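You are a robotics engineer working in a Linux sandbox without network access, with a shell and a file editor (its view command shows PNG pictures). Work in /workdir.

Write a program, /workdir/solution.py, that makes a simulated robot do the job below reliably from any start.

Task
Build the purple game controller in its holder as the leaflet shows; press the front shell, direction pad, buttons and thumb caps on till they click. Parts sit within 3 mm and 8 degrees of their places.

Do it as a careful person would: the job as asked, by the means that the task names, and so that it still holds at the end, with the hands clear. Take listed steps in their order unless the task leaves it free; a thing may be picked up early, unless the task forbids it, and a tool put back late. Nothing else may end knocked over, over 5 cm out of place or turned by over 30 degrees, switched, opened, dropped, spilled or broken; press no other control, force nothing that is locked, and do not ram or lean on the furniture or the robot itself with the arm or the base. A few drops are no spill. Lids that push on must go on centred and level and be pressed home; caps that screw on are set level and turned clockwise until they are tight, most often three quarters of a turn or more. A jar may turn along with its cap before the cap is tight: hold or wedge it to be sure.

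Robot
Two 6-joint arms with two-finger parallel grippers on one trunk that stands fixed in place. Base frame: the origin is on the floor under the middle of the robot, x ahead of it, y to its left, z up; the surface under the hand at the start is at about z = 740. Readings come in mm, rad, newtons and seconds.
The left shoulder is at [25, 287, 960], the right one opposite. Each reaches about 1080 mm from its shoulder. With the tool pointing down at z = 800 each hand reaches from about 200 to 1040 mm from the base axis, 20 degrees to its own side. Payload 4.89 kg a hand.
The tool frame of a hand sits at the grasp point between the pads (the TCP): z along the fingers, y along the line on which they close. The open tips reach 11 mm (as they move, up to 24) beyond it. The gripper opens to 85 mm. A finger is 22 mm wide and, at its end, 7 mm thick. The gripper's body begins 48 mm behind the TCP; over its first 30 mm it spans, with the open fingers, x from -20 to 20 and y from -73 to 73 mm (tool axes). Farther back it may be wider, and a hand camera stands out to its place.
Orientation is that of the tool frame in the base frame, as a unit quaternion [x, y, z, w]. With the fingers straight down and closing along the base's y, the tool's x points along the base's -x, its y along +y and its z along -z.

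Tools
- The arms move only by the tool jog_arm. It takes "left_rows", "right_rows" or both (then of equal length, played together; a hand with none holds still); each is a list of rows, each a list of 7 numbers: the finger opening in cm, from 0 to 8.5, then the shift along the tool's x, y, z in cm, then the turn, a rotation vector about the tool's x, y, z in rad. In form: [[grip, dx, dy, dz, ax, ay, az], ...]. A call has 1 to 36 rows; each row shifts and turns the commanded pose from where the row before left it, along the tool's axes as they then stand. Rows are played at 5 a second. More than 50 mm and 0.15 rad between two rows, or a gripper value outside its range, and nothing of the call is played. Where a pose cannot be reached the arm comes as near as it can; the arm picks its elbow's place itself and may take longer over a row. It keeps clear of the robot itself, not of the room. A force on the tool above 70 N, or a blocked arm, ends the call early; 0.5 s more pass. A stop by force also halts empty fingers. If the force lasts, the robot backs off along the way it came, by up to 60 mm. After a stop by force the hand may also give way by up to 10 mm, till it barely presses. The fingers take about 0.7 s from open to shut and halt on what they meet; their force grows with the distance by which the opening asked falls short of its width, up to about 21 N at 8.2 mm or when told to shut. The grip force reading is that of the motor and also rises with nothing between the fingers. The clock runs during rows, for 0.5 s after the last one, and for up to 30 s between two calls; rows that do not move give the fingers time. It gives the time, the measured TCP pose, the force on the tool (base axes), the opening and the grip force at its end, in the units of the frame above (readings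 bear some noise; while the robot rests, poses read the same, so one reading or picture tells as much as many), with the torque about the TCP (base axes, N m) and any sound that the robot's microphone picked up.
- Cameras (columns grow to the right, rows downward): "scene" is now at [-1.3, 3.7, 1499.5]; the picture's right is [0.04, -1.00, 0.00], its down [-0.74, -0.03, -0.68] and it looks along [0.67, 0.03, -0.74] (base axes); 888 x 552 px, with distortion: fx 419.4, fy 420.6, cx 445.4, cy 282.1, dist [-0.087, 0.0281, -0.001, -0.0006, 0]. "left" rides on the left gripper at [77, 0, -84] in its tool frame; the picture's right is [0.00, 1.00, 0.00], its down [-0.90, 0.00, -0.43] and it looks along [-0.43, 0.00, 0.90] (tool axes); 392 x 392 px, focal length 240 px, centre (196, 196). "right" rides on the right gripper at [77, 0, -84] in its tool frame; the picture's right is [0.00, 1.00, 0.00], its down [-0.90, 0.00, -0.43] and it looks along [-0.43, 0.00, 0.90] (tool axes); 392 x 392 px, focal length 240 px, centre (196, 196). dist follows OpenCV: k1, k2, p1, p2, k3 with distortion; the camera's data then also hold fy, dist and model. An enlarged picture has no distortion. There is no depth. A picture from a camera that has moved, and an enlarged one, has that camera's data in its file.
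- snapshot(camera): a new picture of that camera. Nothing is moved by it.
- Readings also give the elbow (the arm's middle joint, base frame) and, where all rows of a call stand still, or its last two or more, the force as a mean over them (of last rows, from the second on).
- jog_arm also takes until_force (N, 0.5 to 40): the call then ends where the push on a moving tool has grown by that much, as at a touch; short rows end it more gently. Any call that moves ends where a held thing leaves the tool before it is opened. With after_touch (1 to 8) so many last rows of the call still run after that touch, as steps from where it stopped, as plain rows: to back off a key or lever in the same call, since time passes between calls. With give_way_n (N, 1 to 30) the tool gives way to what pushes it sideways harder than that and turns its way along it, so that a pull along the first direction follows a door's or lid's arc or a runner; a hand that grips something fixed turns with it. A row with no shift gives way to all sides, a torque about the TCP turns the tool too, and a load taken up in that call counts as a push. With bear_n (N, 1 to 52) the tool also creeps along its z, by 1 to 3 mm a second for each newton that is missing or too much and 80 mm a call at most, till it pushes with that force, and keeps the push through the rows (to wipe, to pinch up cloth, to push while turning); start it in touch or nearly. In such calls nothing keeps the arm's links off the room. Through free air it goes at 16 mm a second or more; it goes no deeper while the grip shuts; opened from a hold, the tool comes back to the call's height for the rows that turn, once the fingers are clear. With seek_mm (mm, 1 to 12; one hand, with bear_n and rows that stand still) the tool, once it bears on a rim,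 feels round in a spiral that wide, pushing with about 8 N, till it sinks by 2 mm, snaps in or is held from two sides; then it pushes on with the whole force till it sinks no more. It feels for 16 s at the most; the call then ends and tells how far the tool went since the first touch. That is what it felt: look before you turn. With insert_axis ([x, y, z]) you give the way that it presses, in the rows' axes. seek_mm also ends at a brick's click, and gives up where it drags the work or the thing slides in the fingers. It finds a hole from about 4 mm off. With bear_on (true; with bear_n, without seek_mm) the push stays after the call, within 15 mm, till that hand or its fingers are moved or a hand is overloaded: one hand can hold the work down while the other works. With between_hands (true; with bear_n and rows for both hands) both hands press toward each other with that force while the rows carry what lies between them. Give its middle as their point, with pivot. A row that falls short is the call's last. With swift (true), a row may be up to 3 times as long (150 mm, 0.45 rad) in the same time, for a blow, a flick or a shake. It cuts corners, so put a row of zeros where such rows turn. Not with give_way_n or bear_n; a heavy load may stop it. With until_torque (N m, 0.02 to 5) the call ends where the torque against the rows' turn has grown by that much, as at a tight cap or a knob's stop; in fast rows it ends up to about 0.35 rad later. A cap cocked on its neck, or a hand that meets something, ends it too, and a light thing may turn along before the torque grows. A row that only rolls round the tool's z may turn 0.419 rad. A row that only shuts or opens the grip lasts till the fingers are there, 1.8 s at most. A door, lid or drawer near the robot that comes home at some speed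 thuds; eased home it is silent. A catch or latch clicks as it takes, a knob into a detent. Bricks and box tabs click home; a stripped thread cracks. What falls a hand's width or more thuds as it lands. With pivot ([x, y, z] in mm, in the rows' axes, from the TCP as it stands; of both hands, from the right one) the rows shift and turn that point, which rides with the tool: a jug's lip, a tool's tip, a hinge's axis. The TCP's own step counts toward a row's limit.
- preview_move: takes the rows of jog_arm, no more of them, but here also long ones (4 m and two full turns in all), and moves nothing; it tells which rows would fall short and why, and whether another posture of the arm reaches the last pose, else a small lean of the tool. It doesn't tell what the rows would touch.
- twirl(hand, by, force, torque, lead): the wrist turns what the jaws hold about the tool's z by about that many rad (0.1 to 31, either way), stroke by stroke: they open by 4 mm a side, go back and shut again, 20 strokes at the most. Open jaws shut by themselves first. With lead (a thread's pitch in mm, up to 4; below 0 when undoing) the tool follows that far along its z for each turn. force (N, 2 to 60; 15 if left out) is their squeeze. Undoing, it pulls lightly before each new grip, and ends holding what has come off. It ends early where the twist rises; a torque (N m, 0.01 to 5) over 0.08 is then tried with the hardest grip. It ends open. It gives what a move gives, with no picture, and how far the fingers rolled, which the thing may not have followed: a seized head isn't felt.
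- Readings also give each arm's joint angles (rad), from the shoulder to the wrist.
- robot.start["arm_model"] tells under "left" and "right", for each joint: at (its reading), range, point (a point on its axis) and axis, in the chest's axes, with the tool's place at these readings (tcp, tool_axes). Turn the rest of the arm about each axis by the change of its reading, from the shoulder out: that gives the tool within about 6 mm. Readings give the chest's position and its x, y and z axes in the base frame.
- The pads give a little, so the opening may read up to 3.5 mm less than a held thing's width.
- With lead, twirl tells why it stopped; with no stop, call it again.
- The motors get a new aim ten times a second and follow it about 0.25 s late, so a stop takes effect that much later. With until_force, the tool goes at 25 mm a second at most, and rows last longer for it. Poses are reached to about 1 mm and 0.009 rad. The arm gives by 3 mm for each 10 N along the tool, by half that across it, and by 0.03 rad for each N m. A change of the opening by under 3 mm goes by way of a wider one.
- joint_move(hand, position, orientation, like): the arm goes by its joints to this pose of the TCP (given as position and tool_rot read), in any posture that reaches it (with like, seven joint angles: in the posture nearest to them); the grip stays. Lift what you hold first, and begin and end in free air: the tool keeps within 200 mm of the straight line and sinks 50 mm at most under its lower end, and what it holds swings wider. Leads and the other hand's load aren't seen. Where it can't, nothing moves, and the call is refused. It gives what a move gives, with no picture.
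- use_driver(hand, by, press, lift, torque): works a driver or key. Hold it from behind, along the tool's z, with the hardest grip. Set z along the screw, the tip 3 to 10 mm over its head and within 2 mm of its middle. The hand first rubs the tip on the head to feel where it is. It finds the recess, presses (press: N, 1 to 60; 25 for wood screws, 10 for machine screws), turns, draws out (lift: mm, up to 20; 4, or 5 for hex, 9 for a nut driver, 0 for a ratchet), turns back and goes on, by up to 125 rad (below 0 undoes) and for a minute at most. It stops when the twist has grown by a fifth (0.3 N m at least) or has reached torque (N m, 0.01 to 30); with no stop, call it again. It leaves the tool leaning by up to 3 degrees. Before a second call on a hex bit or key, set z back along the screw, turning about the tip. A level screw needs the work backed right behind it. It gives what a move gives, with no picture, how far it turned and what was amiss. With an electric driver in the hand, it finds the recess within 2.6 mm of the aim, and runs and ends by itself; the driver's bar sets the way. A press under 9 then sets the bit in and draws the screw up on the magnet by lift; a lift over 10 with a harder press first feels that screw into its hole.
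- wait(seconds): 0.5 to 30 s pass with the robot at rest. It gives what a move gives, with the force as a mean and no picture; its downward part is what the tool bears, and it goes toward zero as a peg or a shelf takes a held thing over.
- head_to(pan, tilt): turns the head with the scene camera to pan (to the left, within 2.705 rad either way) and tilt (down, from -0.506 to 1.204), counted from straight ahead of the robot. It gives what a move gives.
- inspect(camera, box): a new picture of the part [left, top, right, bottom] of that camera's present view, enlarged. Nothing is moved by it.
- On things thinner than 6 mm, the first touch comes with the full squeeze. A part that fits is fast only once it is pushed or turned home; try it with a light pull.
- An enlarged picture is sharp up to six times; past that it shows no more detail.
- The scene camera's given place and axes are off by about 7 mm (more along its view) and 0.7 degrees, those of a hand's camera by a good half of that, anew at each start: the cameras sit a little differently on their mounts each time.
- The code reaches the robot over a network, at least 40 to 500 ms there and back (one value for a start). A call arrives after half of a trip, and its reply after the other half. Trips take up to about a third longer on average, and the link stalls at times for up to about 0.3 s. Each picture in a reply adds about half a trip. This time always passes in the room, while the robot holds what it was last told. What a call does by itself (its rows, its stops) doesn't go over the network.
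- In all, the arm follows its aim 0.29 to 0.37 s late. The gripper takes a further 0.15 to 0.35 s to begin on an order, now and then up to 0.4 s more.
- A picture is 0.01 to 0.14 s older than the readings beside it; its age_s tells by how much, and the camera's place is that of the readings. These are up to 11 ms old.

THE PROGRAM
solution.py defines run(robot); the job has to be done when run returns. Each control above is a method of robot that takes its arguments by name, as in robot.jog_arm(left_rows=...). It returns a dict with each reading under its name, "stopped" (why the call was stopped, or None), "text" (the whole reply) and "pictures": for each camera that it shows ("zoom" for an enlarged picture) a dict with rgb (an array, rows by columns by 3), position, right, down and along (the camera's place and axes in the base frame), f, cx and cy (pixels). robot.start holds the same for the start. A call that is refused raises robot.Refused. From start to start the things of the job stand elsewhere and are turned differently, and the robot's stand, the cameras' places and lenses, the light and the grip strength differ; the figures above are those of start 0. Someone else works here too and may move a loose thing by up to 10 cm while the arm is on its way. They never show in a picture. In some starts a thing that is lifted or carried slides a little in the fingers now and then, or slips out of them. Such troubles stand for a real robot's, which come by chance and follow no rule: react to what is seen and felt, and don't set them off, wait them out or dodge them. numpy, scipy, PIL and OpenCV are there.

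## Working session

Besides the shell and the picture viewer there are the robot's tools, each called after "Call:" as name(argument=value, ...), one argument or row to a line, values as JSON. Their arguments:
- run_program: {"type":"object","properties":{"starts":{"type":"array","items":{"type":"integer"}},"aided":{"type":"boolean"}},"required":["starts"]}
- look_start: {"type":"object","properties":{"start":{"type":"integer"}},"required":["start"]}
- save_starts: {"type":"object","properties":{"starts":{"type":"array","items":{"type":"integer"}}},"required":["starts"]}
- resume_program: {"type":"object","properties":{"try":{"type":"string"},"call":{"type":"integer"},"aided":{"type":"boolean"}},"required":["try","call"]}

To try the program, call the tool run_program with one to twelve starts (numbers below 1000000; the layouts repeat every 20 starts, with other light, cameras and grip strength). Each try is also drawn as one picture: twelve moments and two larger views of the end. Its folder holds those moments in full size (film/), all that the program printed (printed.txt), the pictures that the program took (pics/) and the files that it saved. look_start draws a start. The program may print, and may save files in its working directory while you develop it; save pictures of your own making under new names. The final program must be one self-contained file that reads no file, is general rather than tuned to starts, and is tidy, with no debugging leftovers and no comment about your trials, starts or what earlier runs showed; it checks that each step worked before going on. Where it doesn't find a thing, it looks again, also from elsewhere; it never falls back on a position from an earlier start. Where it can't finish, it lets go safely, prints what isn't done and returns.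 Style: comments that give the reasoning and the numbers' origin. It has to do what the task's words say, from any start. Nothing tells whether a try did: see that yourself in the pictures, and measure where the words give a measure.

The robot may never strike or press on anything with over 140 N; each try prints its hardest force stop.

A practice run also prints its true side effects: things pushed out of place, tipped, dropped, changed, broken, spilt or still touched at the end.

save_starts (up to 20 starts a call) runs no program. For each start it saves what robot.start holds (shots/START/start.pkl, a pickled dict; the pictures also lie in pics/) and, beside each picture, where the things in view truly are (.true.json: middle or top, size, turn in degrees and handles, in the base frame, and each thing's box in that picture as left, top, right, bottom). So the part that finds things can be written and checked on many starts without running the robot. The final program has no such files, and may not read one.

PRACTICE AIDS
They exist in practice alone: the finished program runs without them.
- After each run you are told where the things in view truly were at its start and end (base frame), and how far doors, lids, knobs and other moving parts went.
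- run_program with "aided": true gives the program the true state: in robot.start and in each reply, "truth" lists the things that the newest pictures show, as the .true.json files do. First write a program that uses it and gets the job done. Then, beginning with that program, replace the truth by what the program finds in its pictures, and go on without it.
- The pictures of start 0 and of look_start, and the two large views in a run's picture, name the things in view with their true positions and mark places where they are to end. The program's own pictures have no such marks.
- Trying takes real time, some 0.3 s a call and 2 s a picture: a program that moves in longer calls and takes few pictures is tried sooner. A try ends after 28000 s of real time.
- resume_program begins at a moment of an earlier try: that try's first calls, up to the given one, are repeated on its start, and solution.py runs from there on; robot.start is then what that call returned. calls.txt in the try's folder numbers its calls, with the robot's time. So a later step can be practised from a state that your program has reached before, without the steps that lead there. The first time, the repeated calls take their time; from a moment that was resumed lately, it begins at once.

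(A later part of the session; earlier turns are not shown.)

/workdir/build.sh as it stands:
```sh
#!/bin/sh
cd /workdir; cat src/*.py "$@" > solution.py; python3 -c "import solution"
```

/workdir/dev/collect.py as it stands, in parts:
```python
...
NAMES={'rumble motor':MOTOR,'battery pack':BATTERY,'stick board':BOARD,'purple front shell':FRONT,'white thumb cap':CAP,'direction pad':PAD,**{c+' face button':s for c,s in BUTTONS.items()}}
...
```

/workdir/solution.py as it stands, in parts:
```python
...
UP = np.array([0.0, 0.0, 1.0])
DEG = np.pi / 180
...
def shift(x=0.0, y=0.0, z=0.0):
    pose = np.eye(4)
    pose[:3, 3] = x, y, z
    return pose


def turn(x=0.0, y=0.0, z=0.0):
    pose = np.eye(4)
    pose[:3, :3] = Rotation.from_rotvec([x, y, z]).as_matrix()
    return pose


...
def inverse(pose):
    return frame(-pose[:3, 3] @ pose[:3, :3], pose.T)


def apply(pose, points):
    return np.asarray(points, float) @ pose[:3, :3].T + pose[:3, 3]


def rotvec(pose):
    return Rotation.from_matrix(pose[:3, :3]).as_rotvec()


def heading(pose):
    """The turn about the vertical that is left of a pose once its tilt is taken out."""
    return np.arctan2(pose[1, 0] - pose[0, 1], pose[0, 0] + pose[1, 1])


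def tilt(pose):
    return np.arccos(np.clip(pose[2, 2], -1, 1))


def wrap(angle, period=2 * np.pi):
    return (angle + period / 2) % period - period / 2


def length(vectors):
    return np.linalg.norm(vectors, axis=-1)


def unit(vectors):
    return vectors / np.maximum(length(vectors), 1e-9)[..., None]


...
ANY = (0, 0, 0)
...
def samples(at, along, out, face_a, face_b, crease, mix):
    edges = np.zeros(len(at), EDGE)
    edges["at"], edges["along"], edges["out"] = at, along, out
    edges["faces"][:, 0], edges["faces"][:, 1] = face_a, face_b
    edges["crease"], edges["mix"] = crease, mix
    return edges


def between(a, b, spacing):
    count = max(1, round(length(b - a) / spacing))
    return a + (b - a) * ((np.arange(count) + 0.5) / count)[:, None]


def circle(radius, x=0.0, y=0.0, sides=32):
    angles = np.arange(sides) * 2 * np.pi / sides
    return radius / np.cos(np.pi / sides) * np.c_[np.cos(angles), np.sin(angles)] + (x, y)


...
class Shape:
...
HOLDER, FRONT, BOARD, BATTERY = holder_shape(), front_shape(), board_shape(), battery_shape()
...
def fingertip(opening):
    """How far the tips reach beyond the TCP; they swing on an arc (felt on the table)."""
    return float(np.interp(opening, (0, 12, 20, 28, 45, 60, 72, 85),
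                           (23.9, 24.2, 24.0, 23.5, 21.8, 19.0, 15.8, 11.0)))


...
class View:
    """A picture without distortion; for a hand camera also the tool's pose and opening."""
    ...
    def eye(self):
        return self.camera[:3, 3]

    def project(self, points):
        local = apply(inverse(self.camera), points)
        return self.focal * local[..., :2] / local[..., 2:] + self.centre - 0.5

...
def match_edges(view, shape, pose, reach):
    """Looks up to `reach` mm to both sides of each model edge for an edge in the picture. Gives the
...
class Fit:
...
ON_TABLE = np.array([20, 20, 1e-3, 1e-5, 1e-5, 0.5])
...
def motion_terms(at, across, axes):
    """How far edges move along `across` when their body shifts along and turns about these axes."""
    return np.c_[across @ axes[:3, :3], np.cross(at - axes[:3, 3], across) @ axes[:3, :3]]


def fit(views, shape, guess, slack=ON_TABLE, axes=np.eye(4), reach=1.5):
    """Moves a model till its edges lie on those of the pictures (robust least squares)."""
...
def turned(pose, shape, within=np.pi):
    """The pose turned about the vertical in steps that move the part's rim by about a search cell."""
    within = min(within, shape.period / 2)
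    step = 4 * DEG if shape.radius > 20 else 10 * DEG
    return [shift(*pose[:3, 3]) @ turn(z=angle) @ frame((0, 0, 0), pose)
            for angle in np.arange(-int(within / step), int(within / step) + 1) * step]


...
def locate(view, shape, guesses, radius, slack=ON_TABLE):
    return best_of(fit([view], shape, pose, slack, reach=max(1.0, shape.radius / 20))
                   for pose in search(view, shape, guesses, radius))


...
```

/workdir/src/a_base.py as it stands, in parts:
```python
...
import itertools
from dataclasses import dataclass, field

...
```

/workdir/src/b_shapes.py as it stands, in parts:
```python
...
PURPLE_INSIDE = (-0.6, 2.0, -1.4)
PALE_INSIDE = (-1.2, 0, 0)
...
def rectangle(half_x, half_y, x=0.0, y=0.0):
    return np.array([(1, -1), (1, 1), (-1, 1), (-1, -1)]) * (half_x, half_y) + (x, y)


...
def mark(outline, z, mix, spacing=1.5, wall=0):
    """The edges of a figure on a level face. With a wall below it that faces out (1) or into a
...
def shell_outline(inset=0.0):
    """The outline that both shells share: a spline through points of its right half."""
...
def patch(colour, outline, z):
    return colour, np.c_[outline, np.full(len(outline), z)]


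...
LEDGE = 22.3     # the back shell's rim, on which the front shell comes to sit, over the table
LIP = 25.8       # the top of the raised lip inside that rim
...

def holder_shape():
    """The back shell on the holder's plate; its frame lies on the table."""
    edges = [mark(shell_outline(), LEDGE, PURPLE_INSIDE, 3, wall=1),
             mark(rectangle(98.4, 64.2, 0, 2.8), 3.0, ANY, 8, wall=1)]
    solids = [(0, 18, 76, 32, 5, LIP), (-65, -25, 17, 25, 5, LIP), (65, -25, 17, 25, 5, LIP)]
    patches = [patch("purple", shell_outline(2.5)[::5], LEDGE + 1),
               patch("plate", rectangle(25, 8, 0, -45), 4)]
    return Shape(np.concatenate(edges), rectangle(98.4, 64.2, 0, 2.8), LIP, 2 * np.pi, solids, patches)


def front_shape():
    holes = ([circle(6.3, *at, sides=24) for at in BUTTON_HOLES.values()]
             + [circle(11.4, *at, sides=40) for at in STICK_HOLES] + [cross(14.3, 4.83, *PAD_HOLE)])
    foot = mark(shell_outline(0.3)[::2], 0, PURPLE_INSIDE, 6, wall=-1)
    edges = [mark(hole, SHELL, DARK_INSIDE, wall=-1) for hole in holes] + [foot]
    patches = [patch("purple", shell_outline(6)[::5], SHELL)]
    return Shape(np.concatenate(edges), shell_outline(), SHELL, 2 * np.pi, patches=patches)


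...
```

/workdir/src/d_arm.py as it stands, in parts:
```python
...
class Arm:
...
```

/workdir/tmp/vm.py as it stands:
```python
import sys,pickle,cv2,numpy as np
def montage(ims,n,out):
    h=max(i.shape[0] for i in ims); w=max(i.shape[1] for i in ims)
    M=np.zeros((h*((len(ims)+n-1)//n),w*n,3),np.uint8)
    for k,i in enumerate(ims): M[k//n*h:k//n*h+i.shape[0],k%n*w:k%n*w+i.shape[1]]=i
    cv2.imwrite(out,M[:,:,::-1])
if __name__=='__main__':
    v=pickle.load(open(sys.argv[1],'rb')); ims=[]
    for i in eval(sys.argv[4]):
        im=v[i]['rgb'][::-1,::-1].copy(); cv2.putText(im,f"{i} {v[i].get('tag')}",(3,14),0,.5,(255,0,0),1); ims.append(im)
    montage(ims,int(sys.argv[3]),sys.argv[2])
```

```bash
cd /workdir; cat > src/e_calib.py <<'E'
# -------------------------------------------------------------------------------------- calibration

def finger_shape(opening):
    """The fingers' outline as the hand camera sees it, in the tool frame: the rounded lower corner
    and the outer side of each pad, and the rib behind it."""
    edges, end = [], fingertip(opening) - 5.1
    for side in (-1, 1):
        for a, b, out in (((11, 1.5, end), (11, 5.5, end), UP),
                          ((11, 6.3, end - 3.5), (11, 6.3, end - 0.7), (0, side, 0)),
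                          ((7.5, 12.6, end - 24), (7.5, 12.6, end - 11), (0, side, 0))):
            a, b = ((np.add(point, (0, opening / 2, 0))) * (1, side, 1) for point in (a, b))
            edges.append(samples(between(a, b, length(b - a) / 8), unit(b - a), out, -UP, -UP, True, ANY))
    return Shape(np.concatenate(edges), circle(20), 0, 2 * np.pi)


def calibrate(views, holder, fingers):
    """Finds how a hand camera sits on its mount: the one error with which the holder lies in the
    same place in all views and the fingers where they must be. Gives that error and the holder's
    pose. Unknowns: the camera's 6, the holder's 6, and for each view a shift and a swelling of the
    outline, which stand for the readings' noise of 0.1 mm and for the blur."""
    error, size = np.eye(4), 12 + 4 * (len(views) + 1)
    slack = np.r_[[4] * 3, [0.008] * 3, 50, 50, 0.3, 0.002, 0.002, 0.5, [0.1] * (size - 12)]
    sights = [(view, HOLDER, locate(view, HOLDER, turned(holder, HOLDER, 9 * DEG), 30)) for view in views]
    hand = finger_shape(fingers.opening)
    sights.append((fingers, hand, locate(fingers, hand, [fingers.tool], 14)))
    total = np.zeros(size)
    for span in (None, None, 1.2, 0.8, 0.6, 0.6):
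        rows, offsets, trusts = [], [], []
        for k, (view, shape, alone) in enumerate(sights):
            pose = view.camera @ inverse(view.camera @ error) @ (holder if shape is HOLDER else view.tool)
            if span:
                at, across, offset, trust = match_edges(view, shape, pose, span)
            else:                    # at first the edges are found from each view's own fit
                own = fit([view], shape, alone.pose, ON_TABLE + (0, 0, 5, 0, 0, 0), reach=2.5).pose
                seen, across, offset, trust = match_edges(view, shape, own, 1.0)
                at = apply(pose @ inverse(own), seen)
                offset = offset + ((seen - at) * across).sum(1)
            terms = np.zeros((len(at), size))
            terms[:, :6] = -motion_terms(at, across, view.camera)
            terms[:, 6:12] = motion_terms(at, across, pose) * (shape is HOLDER)
            terms[:, 12 + 4 * k:16 + 4 * k] = np.c_[across, np.ones(len(at))]
            rows.append(terms), offsets.append(offset), trusts.append(trust)
        terms, offset, trust = map(np.concatenate, (rows, offsets, trusts))
        step = np.zeros(size)
        for scale in (50, 1, 0.4, 0.2, 0.2):
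            weights = trust / (1 + ((offset - terms @ step) / scale) ** 2) / 0.3 ** 2
            step = np.linalg.solve((terms.T * weights) @ terms + np.diag(slack ** -2.0),
                                   (terms.T * weights) @ offset - total / slack ** 2)
        total[:12] += step[:12]
        error = error @ shift(*step[:3]) @ turn(*step[3:6])
        holder = holder @ shift(*step[6:9]) @ turn(*step[9:12])
    support = min(np.mean(trust * (abs(offset - terms @ step) < 0.4))
                  for terms, offset, trust in zip(rows, offsets, trusts))
    return error, Fit(holder, float(support))


E
cat > dev/util.py <<'E'
import sys,pickle,glob,time; sys.path[:0]=['/workdir','/workdir/tmp']
from solution import *
import solution as S
from vm import montage
np.set_printoptions(suppress=True,precision=2,linewidth=170)
def mk(d,err=np.eye(4)): return View(d['rgb'],d['camera']@err,d['focal'],d['centre'],d['tool'],d['opening'])
def overlay(v,shape,pose,text='',k=1):
    im=cv2.resize(v.rgb,None,fx=k,fy=k,interpolation=cv2.INTER_CUBIC)
    at,ac,off,tr=match_edges(v,shape,pose,.4)
    for q,o,t in zip((v.project(at)+.5)*k-.5,off,tr):
        cv2.circle(im,(int(q[0]*16),int(q[1]*16)),16,(0,255,255) if t>.5 and abs(o)<.28 else (255,0,0),-1,cv2.LINE_AA,4)
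    if v.tool is not None: im=im[::-1,::-1].copy()
    cv2.putText(im,text,(3,14),0,.5,(255,0,0),1); return im
def desc(p): return f"{p[:3,3].round(2)} yaw {heading(p)/DEG:.2f} tilt {tilt(p)/DEG:.1f}"
E
cat > dev/t1.py <<'E'
from util import *
ims=[]
for f in sys.argv[1:]:
    D=pickle.load(open(f+'/views.pkl','rb')); V=D['views']; H=shift(*D['H'][:2],740)@turn(z=-np.pi/2)
    for side in('left','right'):
        W=[d for d in V if d.get('side')==side]
        cal=[mk(d) for d in W if d['tag']=='cal']; fg=[mk(d) for d in W if d['tag']=='fing'][1]
        for sub in([0,1,4],[0,2,3,4],range(5)):
            t=time.time(); err,h=calibrate([cal[i] for i in sub],H,fg); print(side,err[:3,3],rotvec(err)*1000,desc(h.pose),round(h.support,2),round(time.time()-t,1))
        for d in W:
            if 'truth' not in d: continue
            v=mk(d,err); s=NAMES[d['tag']]; tr=d['truth']; t=time.time()
            g=shift(tr['centre'][0]+5,tr['centre'][1]-4,740)
            r=locate(v,s,turned(g,s),12)
            print('  ',d['tag'],r.pose[:2,3]-tr['centre'][:2],round(wrap(heading(r.pose)-tr['yaw']*DEG,s.period or 1e-9)/DEG,1),round(r.support,2),round(time.time()-t,1))
            if 'button' not in d['tag'] or 'white' in d['tag']: ims.append(overlay(v,s,r.pose,d['tag']))
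montage(ims[:15],5,'tmp/a.png')
E
./build.sh dev/collect.py; python3 dev/t1.py runs/006*
```

```text
left [-1.78  2.27 -0.57] [-6.81  2.22  3.19] [ 696.58 -101.84  740.05] yaw -90.07 tilt 0.2 0.11 0.3
left [ 4.42  4.71 -1.24] [ -1.38 -19.56  12.35] [ 695.89 -102.62  740.33] yaw -90.76 tilt 0.2 0.3 0.3
left [ 3.49  3.56 -3.68] [ -4.59 -13.25   5.27] [ 696.3  -101.85  740.48] yaw -90.31 tilt 0.3 0.36 0.4
   rumble motor [ 0.1  -2.52] -1.1 0.89 0.1
   rumble motor [ 1.19 -2.4 ] -0.2 0.88 0.1
   battery pack [ 1.78 -0.32] -0.1 0.67 0.1
   white thumb cap [ 0.6  -2.45] -0.0 0.95 0.0
   white thumb cap [ 0.82 -2.05] 0.0 0.96 0.0
   direction pad [ 0.51 -2.23] -0.6 0.9 0.1
   orange face button [ 1.51 -0.7 ] 0.0 1.0 0.0
   teal face button [ 1.56 -2.21] 0.0 0.95 0.0
   yellow face button [ 1.08 -0.72] -0.0 0.97 0.0
   white face button [ 1.84 -2.73] 0.0 1.0 0.0
right [-0.12  3.24  6.43] [-0.83  0.59  2.71] [ 695.61 -100.28  740.23] yaw -90.22 tilt 0.2 0.66 0.3
right [-0.73  3.73  7.02] [ 2.85  3.98 -4.18] [ 695.79 -100.13  740.27] yaw -89.77 tilt 0.1 0.58 0.3
right [-0.66  3.17  7.05] [ 0.    3.66 -3.05] [ 695.77 -100.19  740.39] yaw -89.86 tilt 0.1 0.63 0.4
   stick board [3.07 0.32] 3.1 0.42 0.2
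   stick board [0.31 2.04] 2.5 0.42 0.2
   purple front shell [-0.64  0.16] -0.4 0.95 0.1
   pink face button [ 0.41 -0.44] -0.0 0.94 0.0
left [-0.79  0.28 -7.45] [ 0.32 -7.57  1.19] [694.13  51.28 740.46] yaw -89.94 tilt 0.1 0.55 0.2
left [-0.39 -2.86 -2.73] [-6.04 -9.83  8.94] [694.29  52.61 739.71] yaw -90.60 tilt 0.1 0.18 0.3
left [-0.04 -1.75 -6.64] [ -5.47 -10.86   4.5 ] [694.38  50.93 740.03] yaw -90.17 tilt 0.0 0.0 0.4
   rumble motor [-2.26  0.67] -0.4 0.8 0.1
   rumble motor [-1.81  0.89] 3.8 0.73 0.1
   white thumb cap [-1.84  1.19] 0.0 0.8 0.0
   white thumb cap [-1.97 -0.42] 0.0 0.8 0.0
   direction pad [-2.1   0.05] -0.6 0.92 0.1
   orange face button [-1.79  0.63] -0.0 0.99 0.0
   teal face button [-1.81  0.63] -0.0 0.83 0.0
   pink face button [-2.14  1.18] 0.0 1.0 0.0
   white face button [-1.85  0.57] 0.0 0.99 0.0
right [ 0.41 -6.96 -4.93] [-1.   -0.85 -4.12] [695.87  50.66 739.99] yaw -90.23 tilt 0.1 0.74 0.2
right [-1.16 -6.69 -4.35] [ 0.19  5.66 -1.59] [695.84  50.66 740.15] yaw -90.24 tilt 0.1 0.61 0.3
right [-0.84 -6.78 -4.46] [-0.34  4.45 -9.48] [695.84  50.65 740.12] yaw -89.84 tilt 0.1 0.55 0.4
   stick board [ 3.89 -2.67] -0.6 0.49 0.2
   stick board [5.64 2.29] -1.2 0.39 0.2
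   purple front shell [-1.27  1.36] 0.3 0.99 0.1
   yellow face button [-0.87  0.73] -0.0 1.0 0.0
numpy/_core/fromnumeric.py:3860: RuntimeWarning: Mean of empty slice.
  return _methods._mean(a, axis=axis, dtype=dtype,
numpy/_core/_methods.py:144: RuntimeWarning: invalid value encountered in scalar divide
  ret = ret.dtype.type(ret / rcount)
```

View /workdir/tmp/a.png

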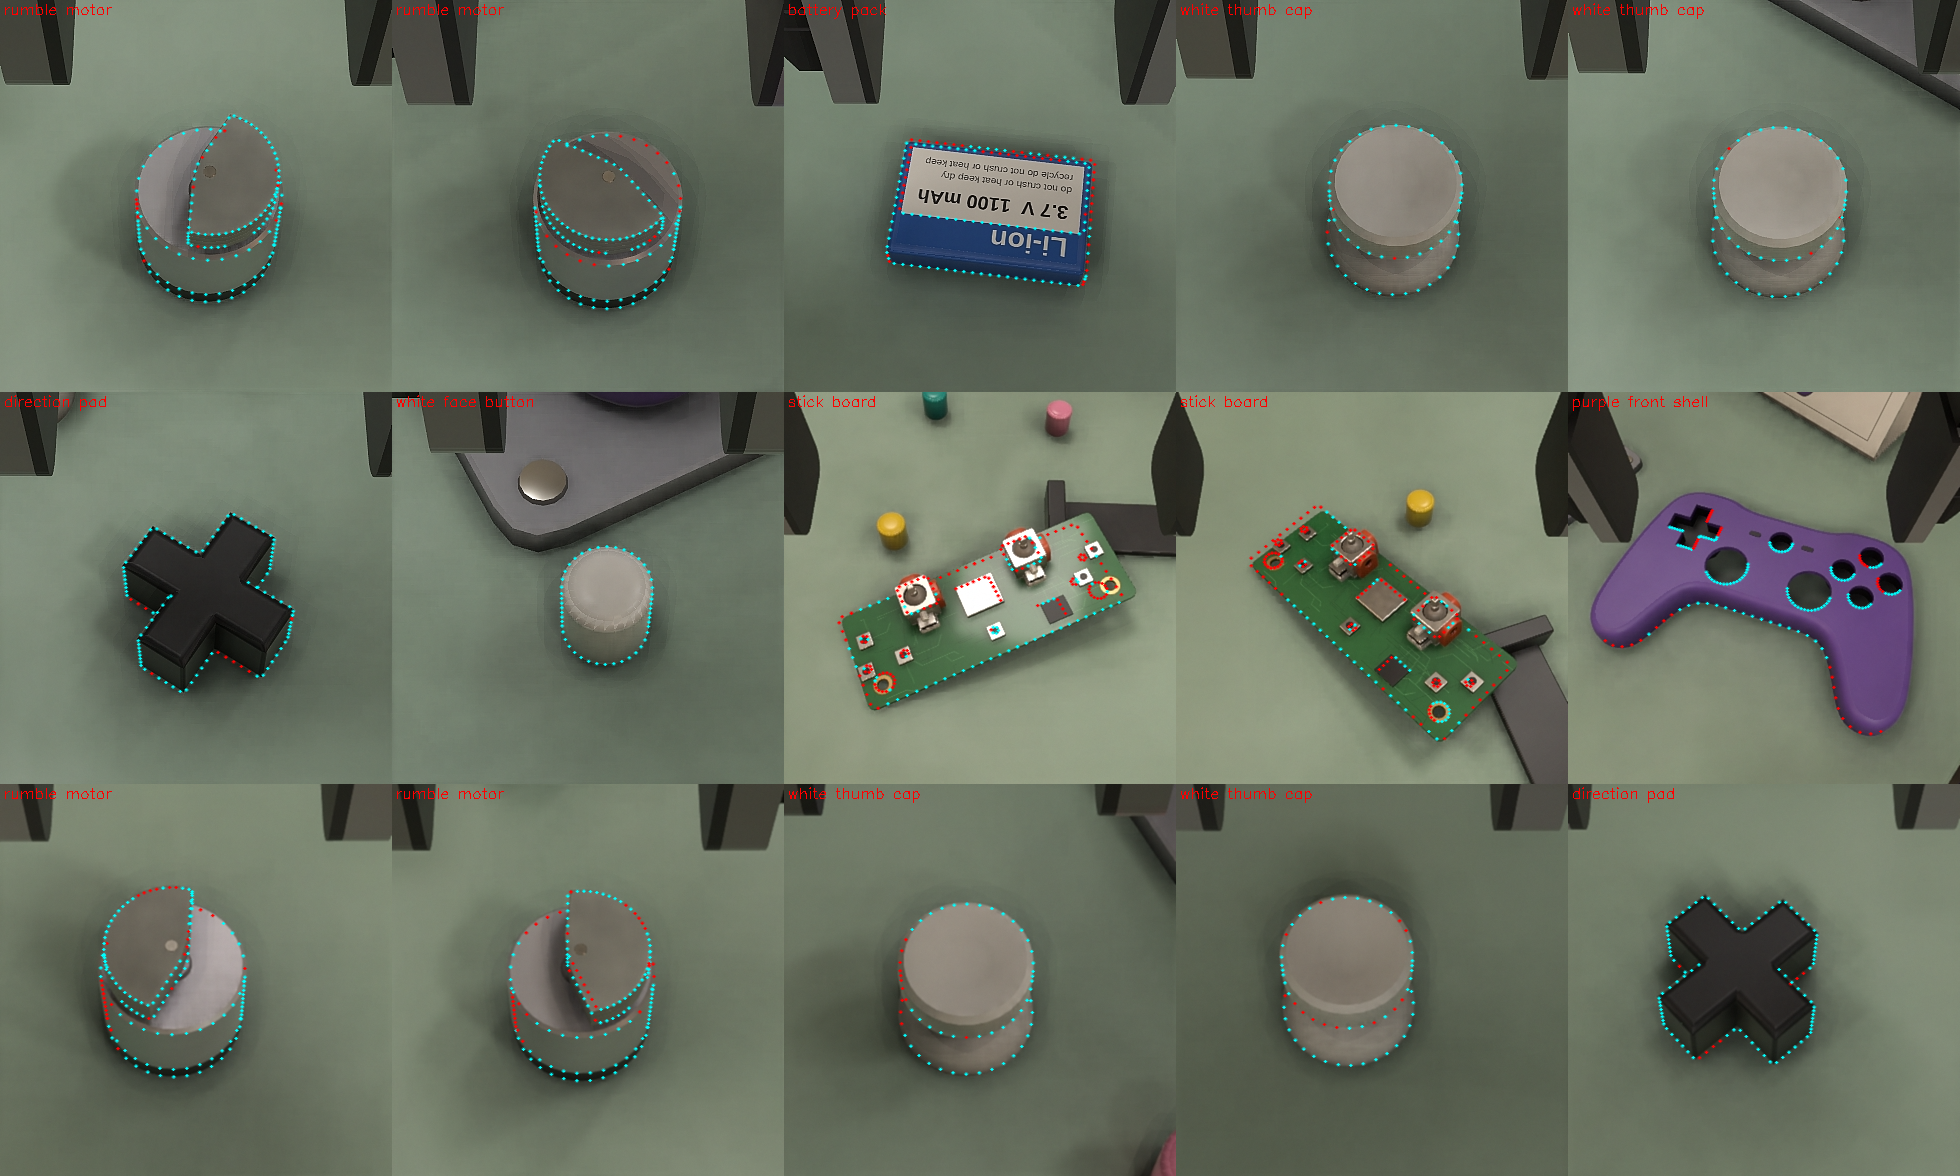

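```bash
cd /workdir; cat > dev/t2.py <<'E'
from util import *
ims=[]
for f,side in ((sys.argv[1],'left'),(sys.argv[2],'left'),(sys.argv[2],'right')):
    D=pickle.load(open(f+'/views.pkl','rb')); V=D['views']; H=shift(*D['H'][:2],740)@turn(z=-np.pi/2)
    W=[d for d in V if d.get('side')==side]
    cal=[d for d in W if d['tag']=='cal']; fg=[d for d in W if d['tag']=='fing'][1]
    err,h=calibrate([mk(d) for d in cal],H,mk(fg))
    for d in cal:
        r=locate(mk(d),HOLDER,turned(H,HOLDER,9*DEG),30); print(desc(r.pose),r.support, desc(fit([mk(d,err)],HOLDER,h.pose,reach=3).pose))
        ims.append(overlay(mk(d,err),HOLDER,h.pose))
    v=mk(fg,err);ims.append(overlay(v,finger_shape(v.opening),v.tool))
montage([cv2.resize(i,(330,330),interpolation=cv2.INTER_AREA) for i in ims],6,'tmp/a.png')
E
python3 dev/t2.py runs/006* 2>/dev/null
```

```text
[ 701.11 -100.88  740.  ] yaw -89.98 tilt 0.0 0.6559271960773251 [ 695.99 -102.07  740.48] yaw -90.33 tilt 0.3
[694.64 -96.5  740.  ] yaw -89.91 tilt 0.0 0.6206285915243517 [ 696.69 -102.46  740.48] yaw -90.32 tilt 0.3
[691.11 -97.38 740.  ] yaw -90.05 tilt 0.0 0.6157922565358357 [ 696.44 -102.46  740.48] yaw -90.10 tilt 0.3
[ 688.27 -105.81  740.  ] yaw -93.82 tilt 0.0 0.26591665442310164 [ 697.17 -101.53  740.48] yaw -89.90 tilt 0.3
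[ 694.23 -106.74  740.  ] yaw -89.83 tilt 0.0 0.5396626169761914 [696.51 -99.95 740.48] yaw -90.41 tilt 0.3
[694.09  48.62 740.  ] yaw -89.73 tilt 0.0 0.4620884339014689 [694.54  50.89 740.03] yaw -90.05 tilt 0.0
[696.56  50.69 740.  ] yaw -89.98 tilt 0.0 0.49890933578664604 [694.16  51.02 740.03] yaw -90.11 tilt 0.0
[697.39  53.73 740.  ] yaw -89.87 tilt 0.0 0.36397638278348105 [694.34  50.9  740.03] yaw -90.17 tilt 0.0
[696.87  68.71 740.  ] yaw -89.69 tilt 0.0 0.45454545454545453 [694.55  50.68 740.03] yaw -90.34 tilt 0.0
[690.28  49.48 740.  ] yaw -90.18 tilt 0.0 0.45024052753553284 [694.4   51.41 740.03] yaw -90.17 tilt 0.0
[690.64  56.41 740.  ] yaw -90.20 tilt 0.0 0.8376103899695656 [695.75  50.76 740.12] yaw -89.79 tilt 0.1
[699.57  57.43 740.  ] yaw -90.52 tilt 0.0 0.5986611994563557 [695.58  50.65 740.12] yaw -89.98 tilt 0.1
[701.23  54.38 740.  ] yaw -90.35 tilt 0.0 0.5450585192000424 [695.8   50.5  740.12] yaw -89.80 tilt 0.1
[701.65  48.99 740.  ] yaw -90.92 tilt 0.0 0.6815272814188248 [697.44  50.64 740.12] yaw -89.72 tilt 0.1
[696.26  43.62 740.  ] yaw -90.46 tilt 0.0 0.6617721716562907 [695.87  50.85 740.12] yaw -89.83 tilt 0.1
```

View /workdir/tmp/a.png

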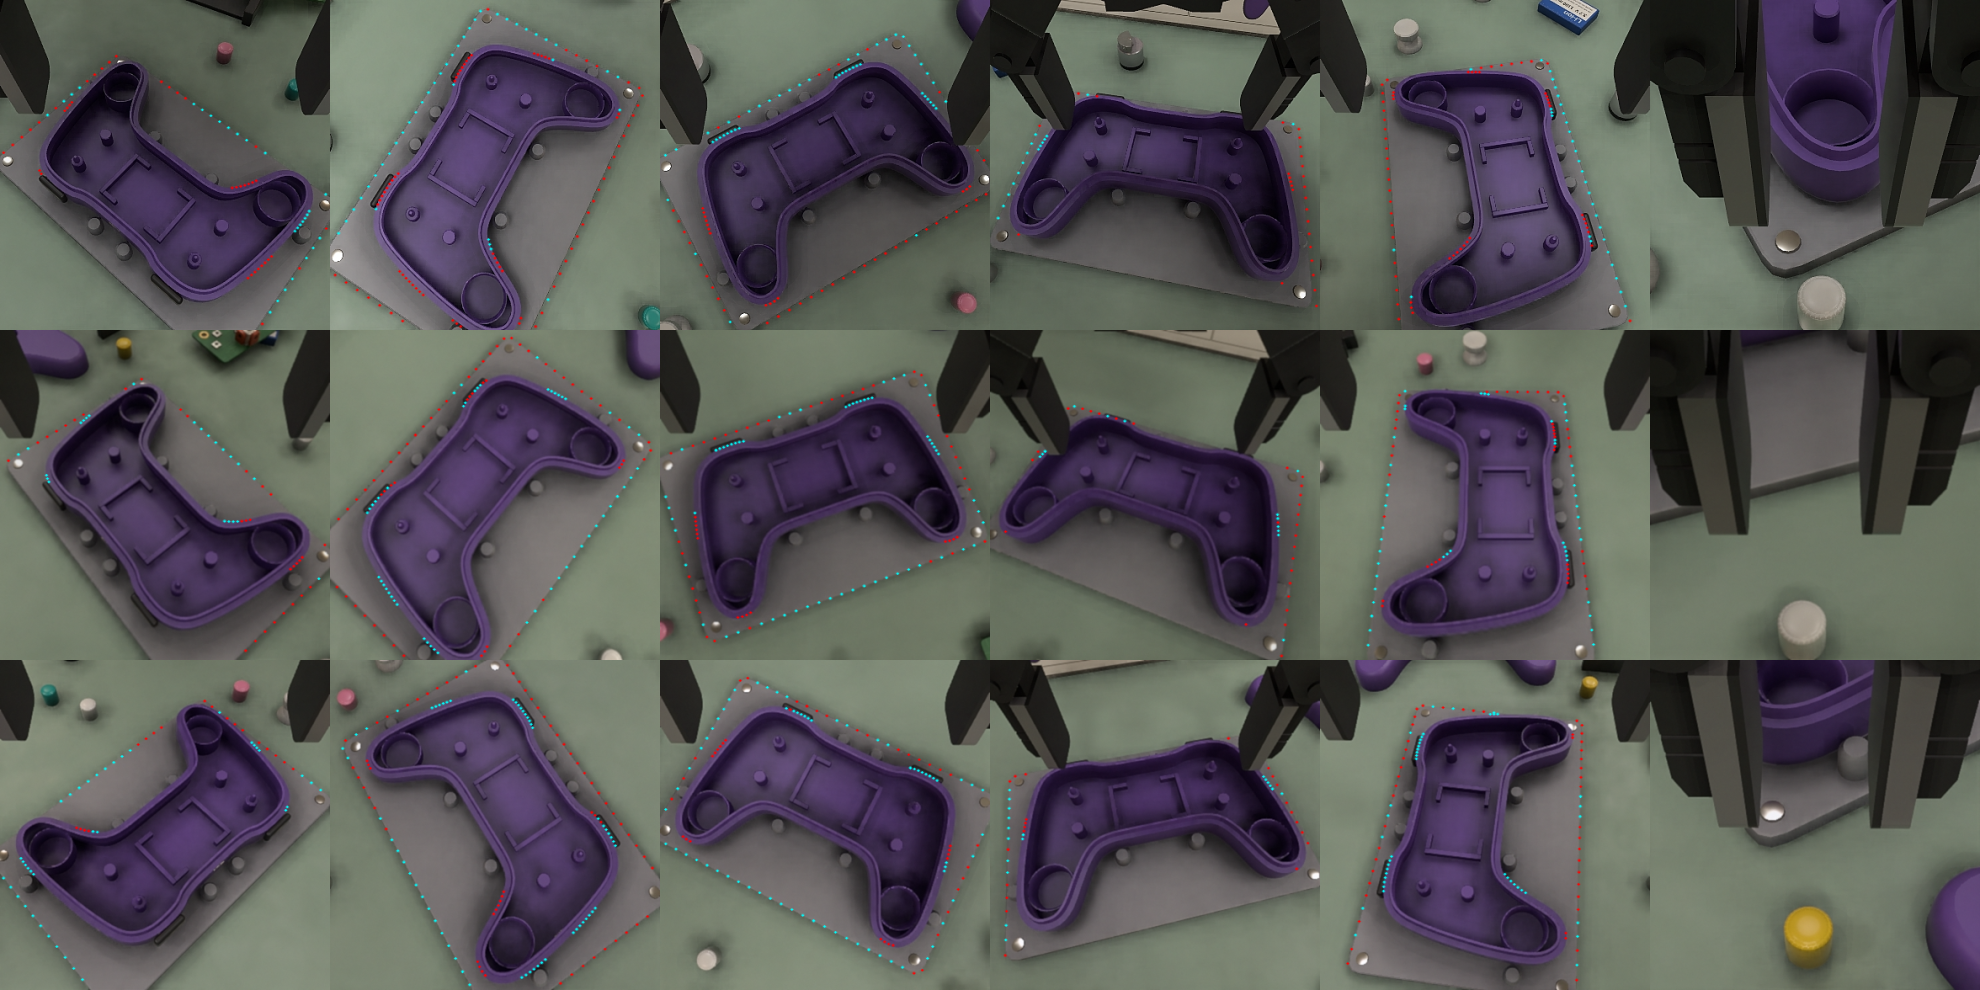

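```bash
cd /workdir; python3 - <<'E'
import re
s=open('src/b_shapes.py').read()
a=s.index('def holder_shape'); b=s.index('def front_shape')
s=s[:a]+'''def holder_shape():
    """The back shell with its rim, posts and battery bay; its frame lies on the table below it."""
    edges = [mark(shell_outline(), LEDGE, PURPLE_INSIDE, 3, wall=1)]
    for side in (-1, 1):
        edges += [mark(circle(3.65, side * 48.05, y, 12), 18.1, PALE_INSIDE, 2, wall=-1) for y in (5, 31)]
        edges += [mark(rectangle(1.25, 17.3, side * 24.05, 18), 11.8, PALE_INSIDE, 3, wall=-1)]
    patches = [patch("purple", shell_outline(2.5)[::5], LEDGE + 1),
               patch("plate", rectangle(25, 8, 0, -45), 4)]
    return Shape(np.concatenate(edges), rectangle(98.4, 64.2, 0, 2.8), LIP, 2 * np.pi, patches=patches)


'''+s[b:]
open('src/b_shapes.py','w').write(s)
s=open('src/e_calib.py').read()
s=s.replace('''    hand = finger_shape(fingers.opening)
    sights.append((fingers, hand, locate(fingers, hand, [fingers.tool], 14)))
''','''    hand, tool, fingers = finger_shape(fingers.opening), fingers.tool, replace(fingers, tool=None)
    sights.append((fingers, hand, locate(fingers, hand, [tool @ shift(z=z) for z in range(-9, 10, 3)], 14)))
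''').replace('else view.tool)','else tool)')
open('src/e_calib.py','w').write(s)
s=open('src/a_base.py').read().replace('dataclass, field','dataclass, replace');open('src/a_base.py','w').write(s)
E
./build.sh dev/collect.py; python3 dev/t1.py runs/006* | grep -v '^  '; python3 dev/t2.py runs/006* | cut -c40-
```

```text
left [ 2.2   2.24 -5.18] [-4.74 -6.42 -3.06] [ 696.41 -101.03  739.97] yaw -89.88 tilt 0.1 0.19 0.3
left [ 2.9   3.33 -5.33] [-1.4  -8.72 -0.5 ] [ 696.29 -101.14  740.39] yaw -90.08 tilt 0.1 0.42 0.4
left [ 2.94  2.76 -5.1 ] [-3.35 -8.89 -3.15] [ 696.28 -101.13  740.12] yaw -89.92 tilt 0.1 0.37 0.5
right [-0.27  3.38  7.85] [-0.51  1.94  1.23] [695.47 -99.79 740.63] yaw -90.14 tilt 0.1 0.91 0.3
right [-0.06  2.07  8.75] [-4.16  1.21  4.7 ] [695.56 -99.88 739.89] yaw -90.34 tilt 0.1 0.48 0.4
right [-0.14  2.47  8.59] [-2.41  1.72  0.07] [695.58 -99.87 740.03] yaw -90.08 tilt 0.1 0.48 0.5
left [-0.69 -1.49 -6.07] [-4.73 -7.98  3.04] [694.26  50.93 739.96] yaw -90.09 tilt 0.1 0.37 0.3
left [-0.39 -1.22 -5.91] [-3.82 -9.44  5.81] [694.23  50.97 739.99] yaw -90.27 tilt 0.1 0.37 0.4
left [-0.37 -1.24 -5.97] [-3.93 -9.52  5.24] [694.23  50.97 739.99] yaw -90.24 tilt 0.1 0.37 0.5
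right [-0.55 -5.49 -4.43] [ 2.28  2.8  -5.67] [695.53  50.94 740.62] yaw -90.11 tilt 0.1 0.66 0.3
right [-0.18 -6.69 -3.5 ] [-0.9   1.6  -2.57] [695.71  50.85 740.07] yaw -90.26 tilt 0.1 0.34 0.4
right [-0.36 -6.44 -3.61] [ 0.27  2.37 -7.26] [695.7   50.86 740.11] yaw -90.02 tilt 0.0 0.34 0.5
0.0 0.40694684949905974 [ 696.42 -101.21  740.12] yaw -89.88 tilt 0.1
0.0 0.4473684210526316 [ 696.26 -101.11  740.12] yaw -89.92 tilt 0.1
0.0 0.4482758620689655 [ 696.22 -101.16  740.12] yaw -89.95 tilt 0.1
0.0 0.4398517802704212 [ 696.21 -101.23  740.12] yaw -89.93 tilt 0.1
lt 0.0 0.3565054750711904 [ 696.35 -100.86  740.12] yaw -90.00 tilt 0.1
0.0 0.36073138066908206 [694.17  50.88 739.99] yaw -90.17 tilt 0.1
0.0 0.4084725965153087 [694.2   50.96 739.99] yaw -90.24 tilt 0.1
0.0 0.4357820468790391 [694.31  51.05 739.99] yaw -90.25 tilt 0.1
0.0 0.482605681913655 [694.23  50.86 739.99] yaw -90.33 tilt 0.1
0.0 0.4847151259684192 [694.33  51.04 739.99] yaw -90.39 tilt 0.1
0.0 0.9619492654393359 [695.59  50.82 740.11] yaw -90.10 tilt 0.0
0.0 0.9802955665024631 [695.69  50.95 740.11] yaw -90.08 tilt 0.0
0.0 0.6654126726171021 [695.84  50.8  740.11] yaw -90.02 tilt 0.0
0.0 0.9571153626765734 [695.95  50.73 740.11] yaw -89.97 tilt 0.0
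0.0 0.9657142857142857 [695.66  51.13 740.11] yaw -89.90 tilt 0.0
```

View /workdir/tmp/a.png

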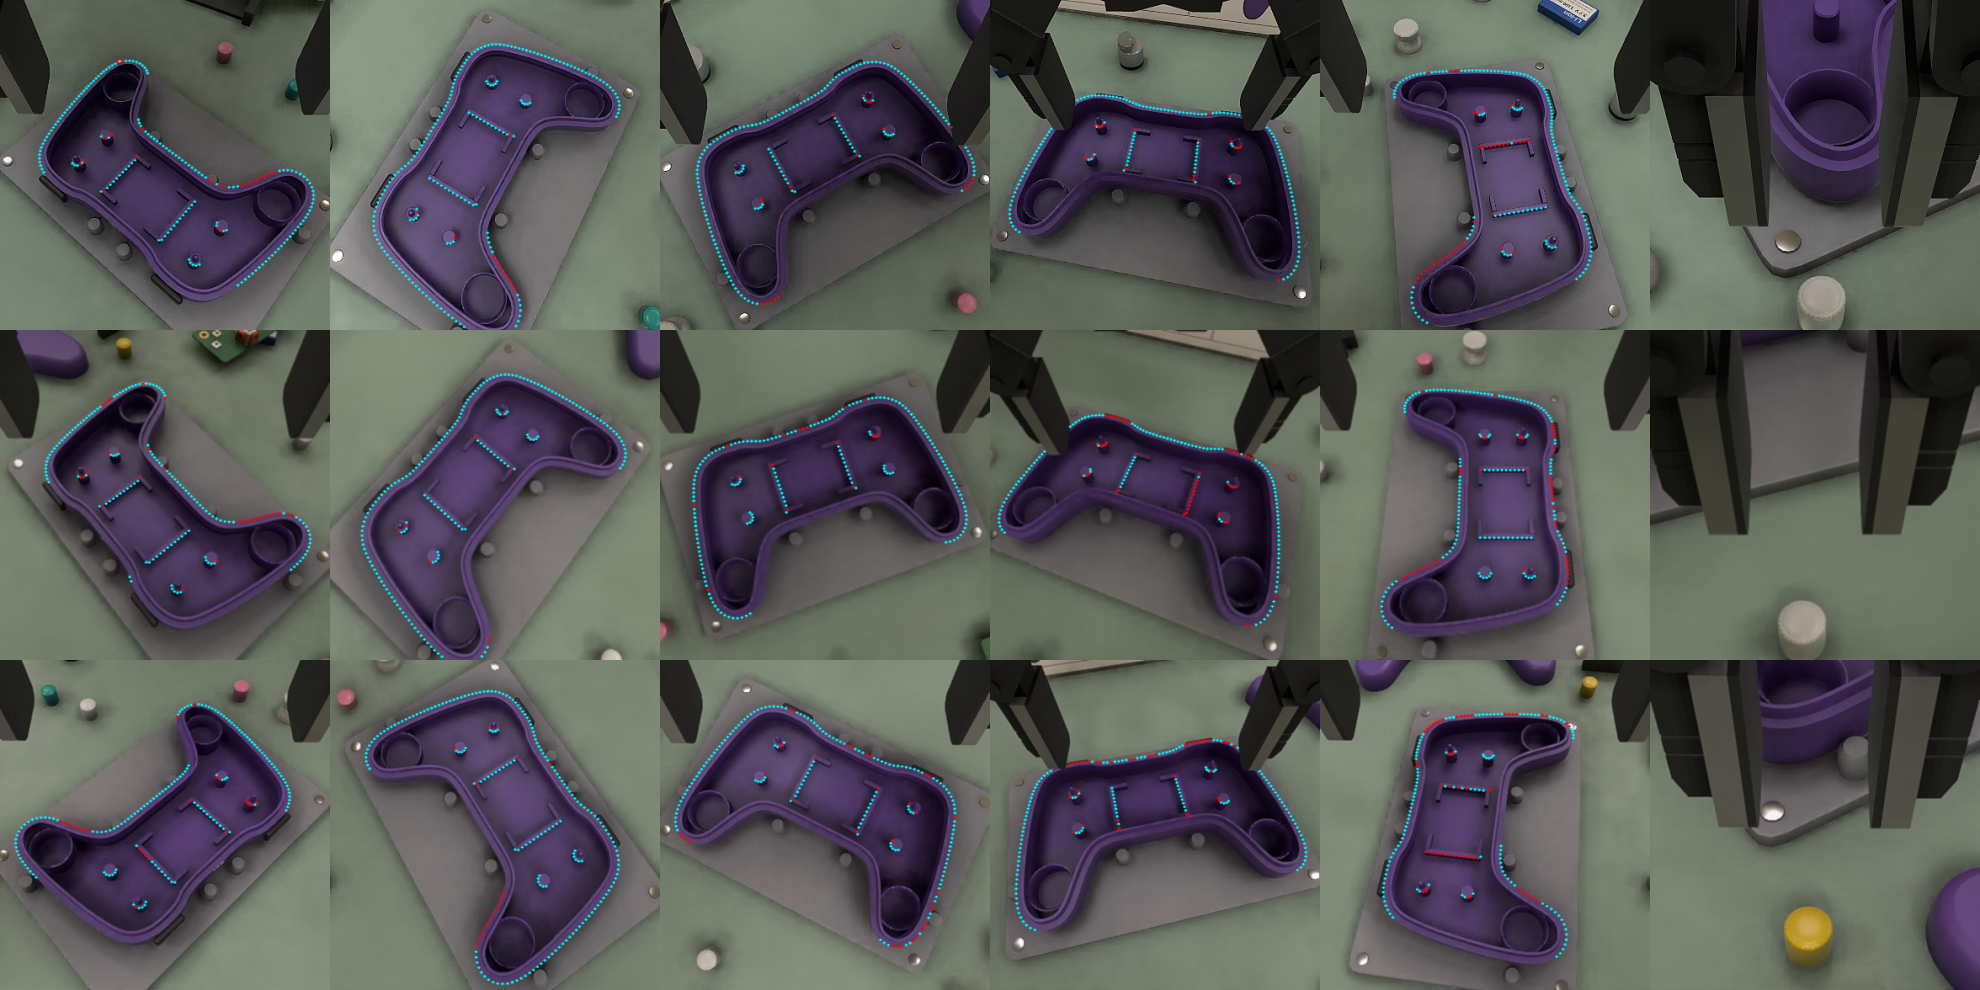

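Call:
save_starts(
  starts=[107,113],
)

```text
shots/107: start.pkl, pics/000_scene.true.json, pics/000_right.true.json, pics/000_left.true.json
shots/113: start.pkl, pics/000_scene.true.json, pics/000_right.true.json, pics/000_left.true.json
```

```bash
cd /workdir; cat > dev/t3.py <<'E'
from util import *
import inspect
src=inspect.getsource(calibrate).replace("    return error,","    print([round(float(np.mean(t*(abs(o-r@step)<.4))),2) for r,o,t in zip(rows,offsets,trusts)],step[12:].reshape(-1,4)[-1],step[15::4]);print((offsets[-1]-rows[-1]@step).reshape(-1,8).mean(1))\n    return error,")
exec(src)
ims=[]
for n in(107,113):
    class Rb: start=pickle.load(open(f'/workdir/shots/{n}/start.pkl','rb'))
    D=pickle.load(open(f'runs/006_start{n}/views.pkl','rb')); V=D['views']; H=shift(*D['H'][:2],740)@turn(z=-np.pi/2)
    for side in('left','right'):
        W=[d for d in V if d.get('side')==side]
        cal=[d for d in W if d['tag']=='cal']; fg=[d for d in W if d['tag']=='fing'][1]
        err,h=calibrate([mk(d) for d in cal],H,mk(fg)); o=Arm(Rb,side).offsets[0]
        print(n,side,o,h.pose[:3,3],h.pose[:3,3]-o)
        e=[]
        for d in W:
            if 'truth' in d and NAMES[d['tag']].radius<20:
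                tr=d['truth'];s=NAMES[d['tag']];r=locate(mk(d,err),s,turned(shift(*tr['centre'][:2],740),s),8); e.append(r.pose[:2,3]-tr['centre'][:2])
        print('   err vs truth',np.mean(e,0),np.std(e,0),len(e))
E
python3 dev/t3.py
```

```text
[0.94, 0.96, 0.95, 0.91, 0.93, 0.37] [-0.03  0.03  0.    0.18] [-0.04 -0.02  0.03 -0.03  0.02  0.18]Traceback (most recent call last):
  File "/workdir/dev/t3.py", line 12, in <module>
    err,h=calibrate([mk(d) for d in cal],H,mk(fg)); o=Arm(Rb,side).offsets[0]
          ~~~~~~~~~^^^^^^^^^^^^^^^^^^^^^^^^^^^^^^^
  File "<string>", line 39, in calibrate
ValueError: cannot reshape array of size 44 into shape (8)
```

```bash
cd /workdir; sed -i 's/;print((offsets\[-1\]-rows\[-1\]@step).reshape(-1,8).mean(1))//' dev/t3.py; cat >> dev/t3.py <<'E'
        v=mk(fg,err);ims.append(overlay(replace(v,tool=None),finger_shape(v.opening),v.tool,k=2)[::-1,::-1][200:620]); print(v.opening)
montage(ims,2,'tmp/a.png')
E
python3 dev/t3.py
```

```text
[0.94, 0.96, 0.95, 0.91, 0.93, 0.37] [-0.03  0.03  0.    0.18] [-0.04 -0.02  0.03 -0.03  0.02  0.18]
107 left [ 0.36 -1.4   0.26] [ 696.28 -101.13  740.12] [695.91 -99.73 739.86]
   err vs truth [ 0.24 -1.45] [0.35 0.32] 9
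19.9
[0.95, 0.99, 0.97, 0.94, 0.93, 0.48] [-0.02  0.07 -0.    0.12] [ 0.07 -0.04 -0.    0.04  0.03  0.12]
107 right [-0.53 -0.4  -0.24] [695.58 -99.87 740.03] [696.11 -99.48 740.27]
   err vs truth [ 0.2  -0.14] [0. 0.] 1
19.6
[0.93, 0.98, 0.98, 0.91, 0.96, 0.37] [-0.03  0.02  0.    0.16] [ 0.04 -0.04  0.06  0.09  0.14  0.16]
113 left [-1.54  0.6   0.16] [694.23  50.97 739.99] [695.78  50.37 739.83]
   err vs truth [-1.72  0.59] [0.15 0.4 ] 9
20.2
[0.96, 0.95, 0.97, 0.91, 0.94, 0.34] [-0.06  0.    0.    0.15] [ 0.08 -0.    0.1   0.02  0.05  0.15]
113 right [-0.41  0.68 -0.21] [695.7   50.86 740.11] [696.11  50.18 740.32]
   err vs truth [-0.8   0.98] [0. 0.] 1
19.3
```

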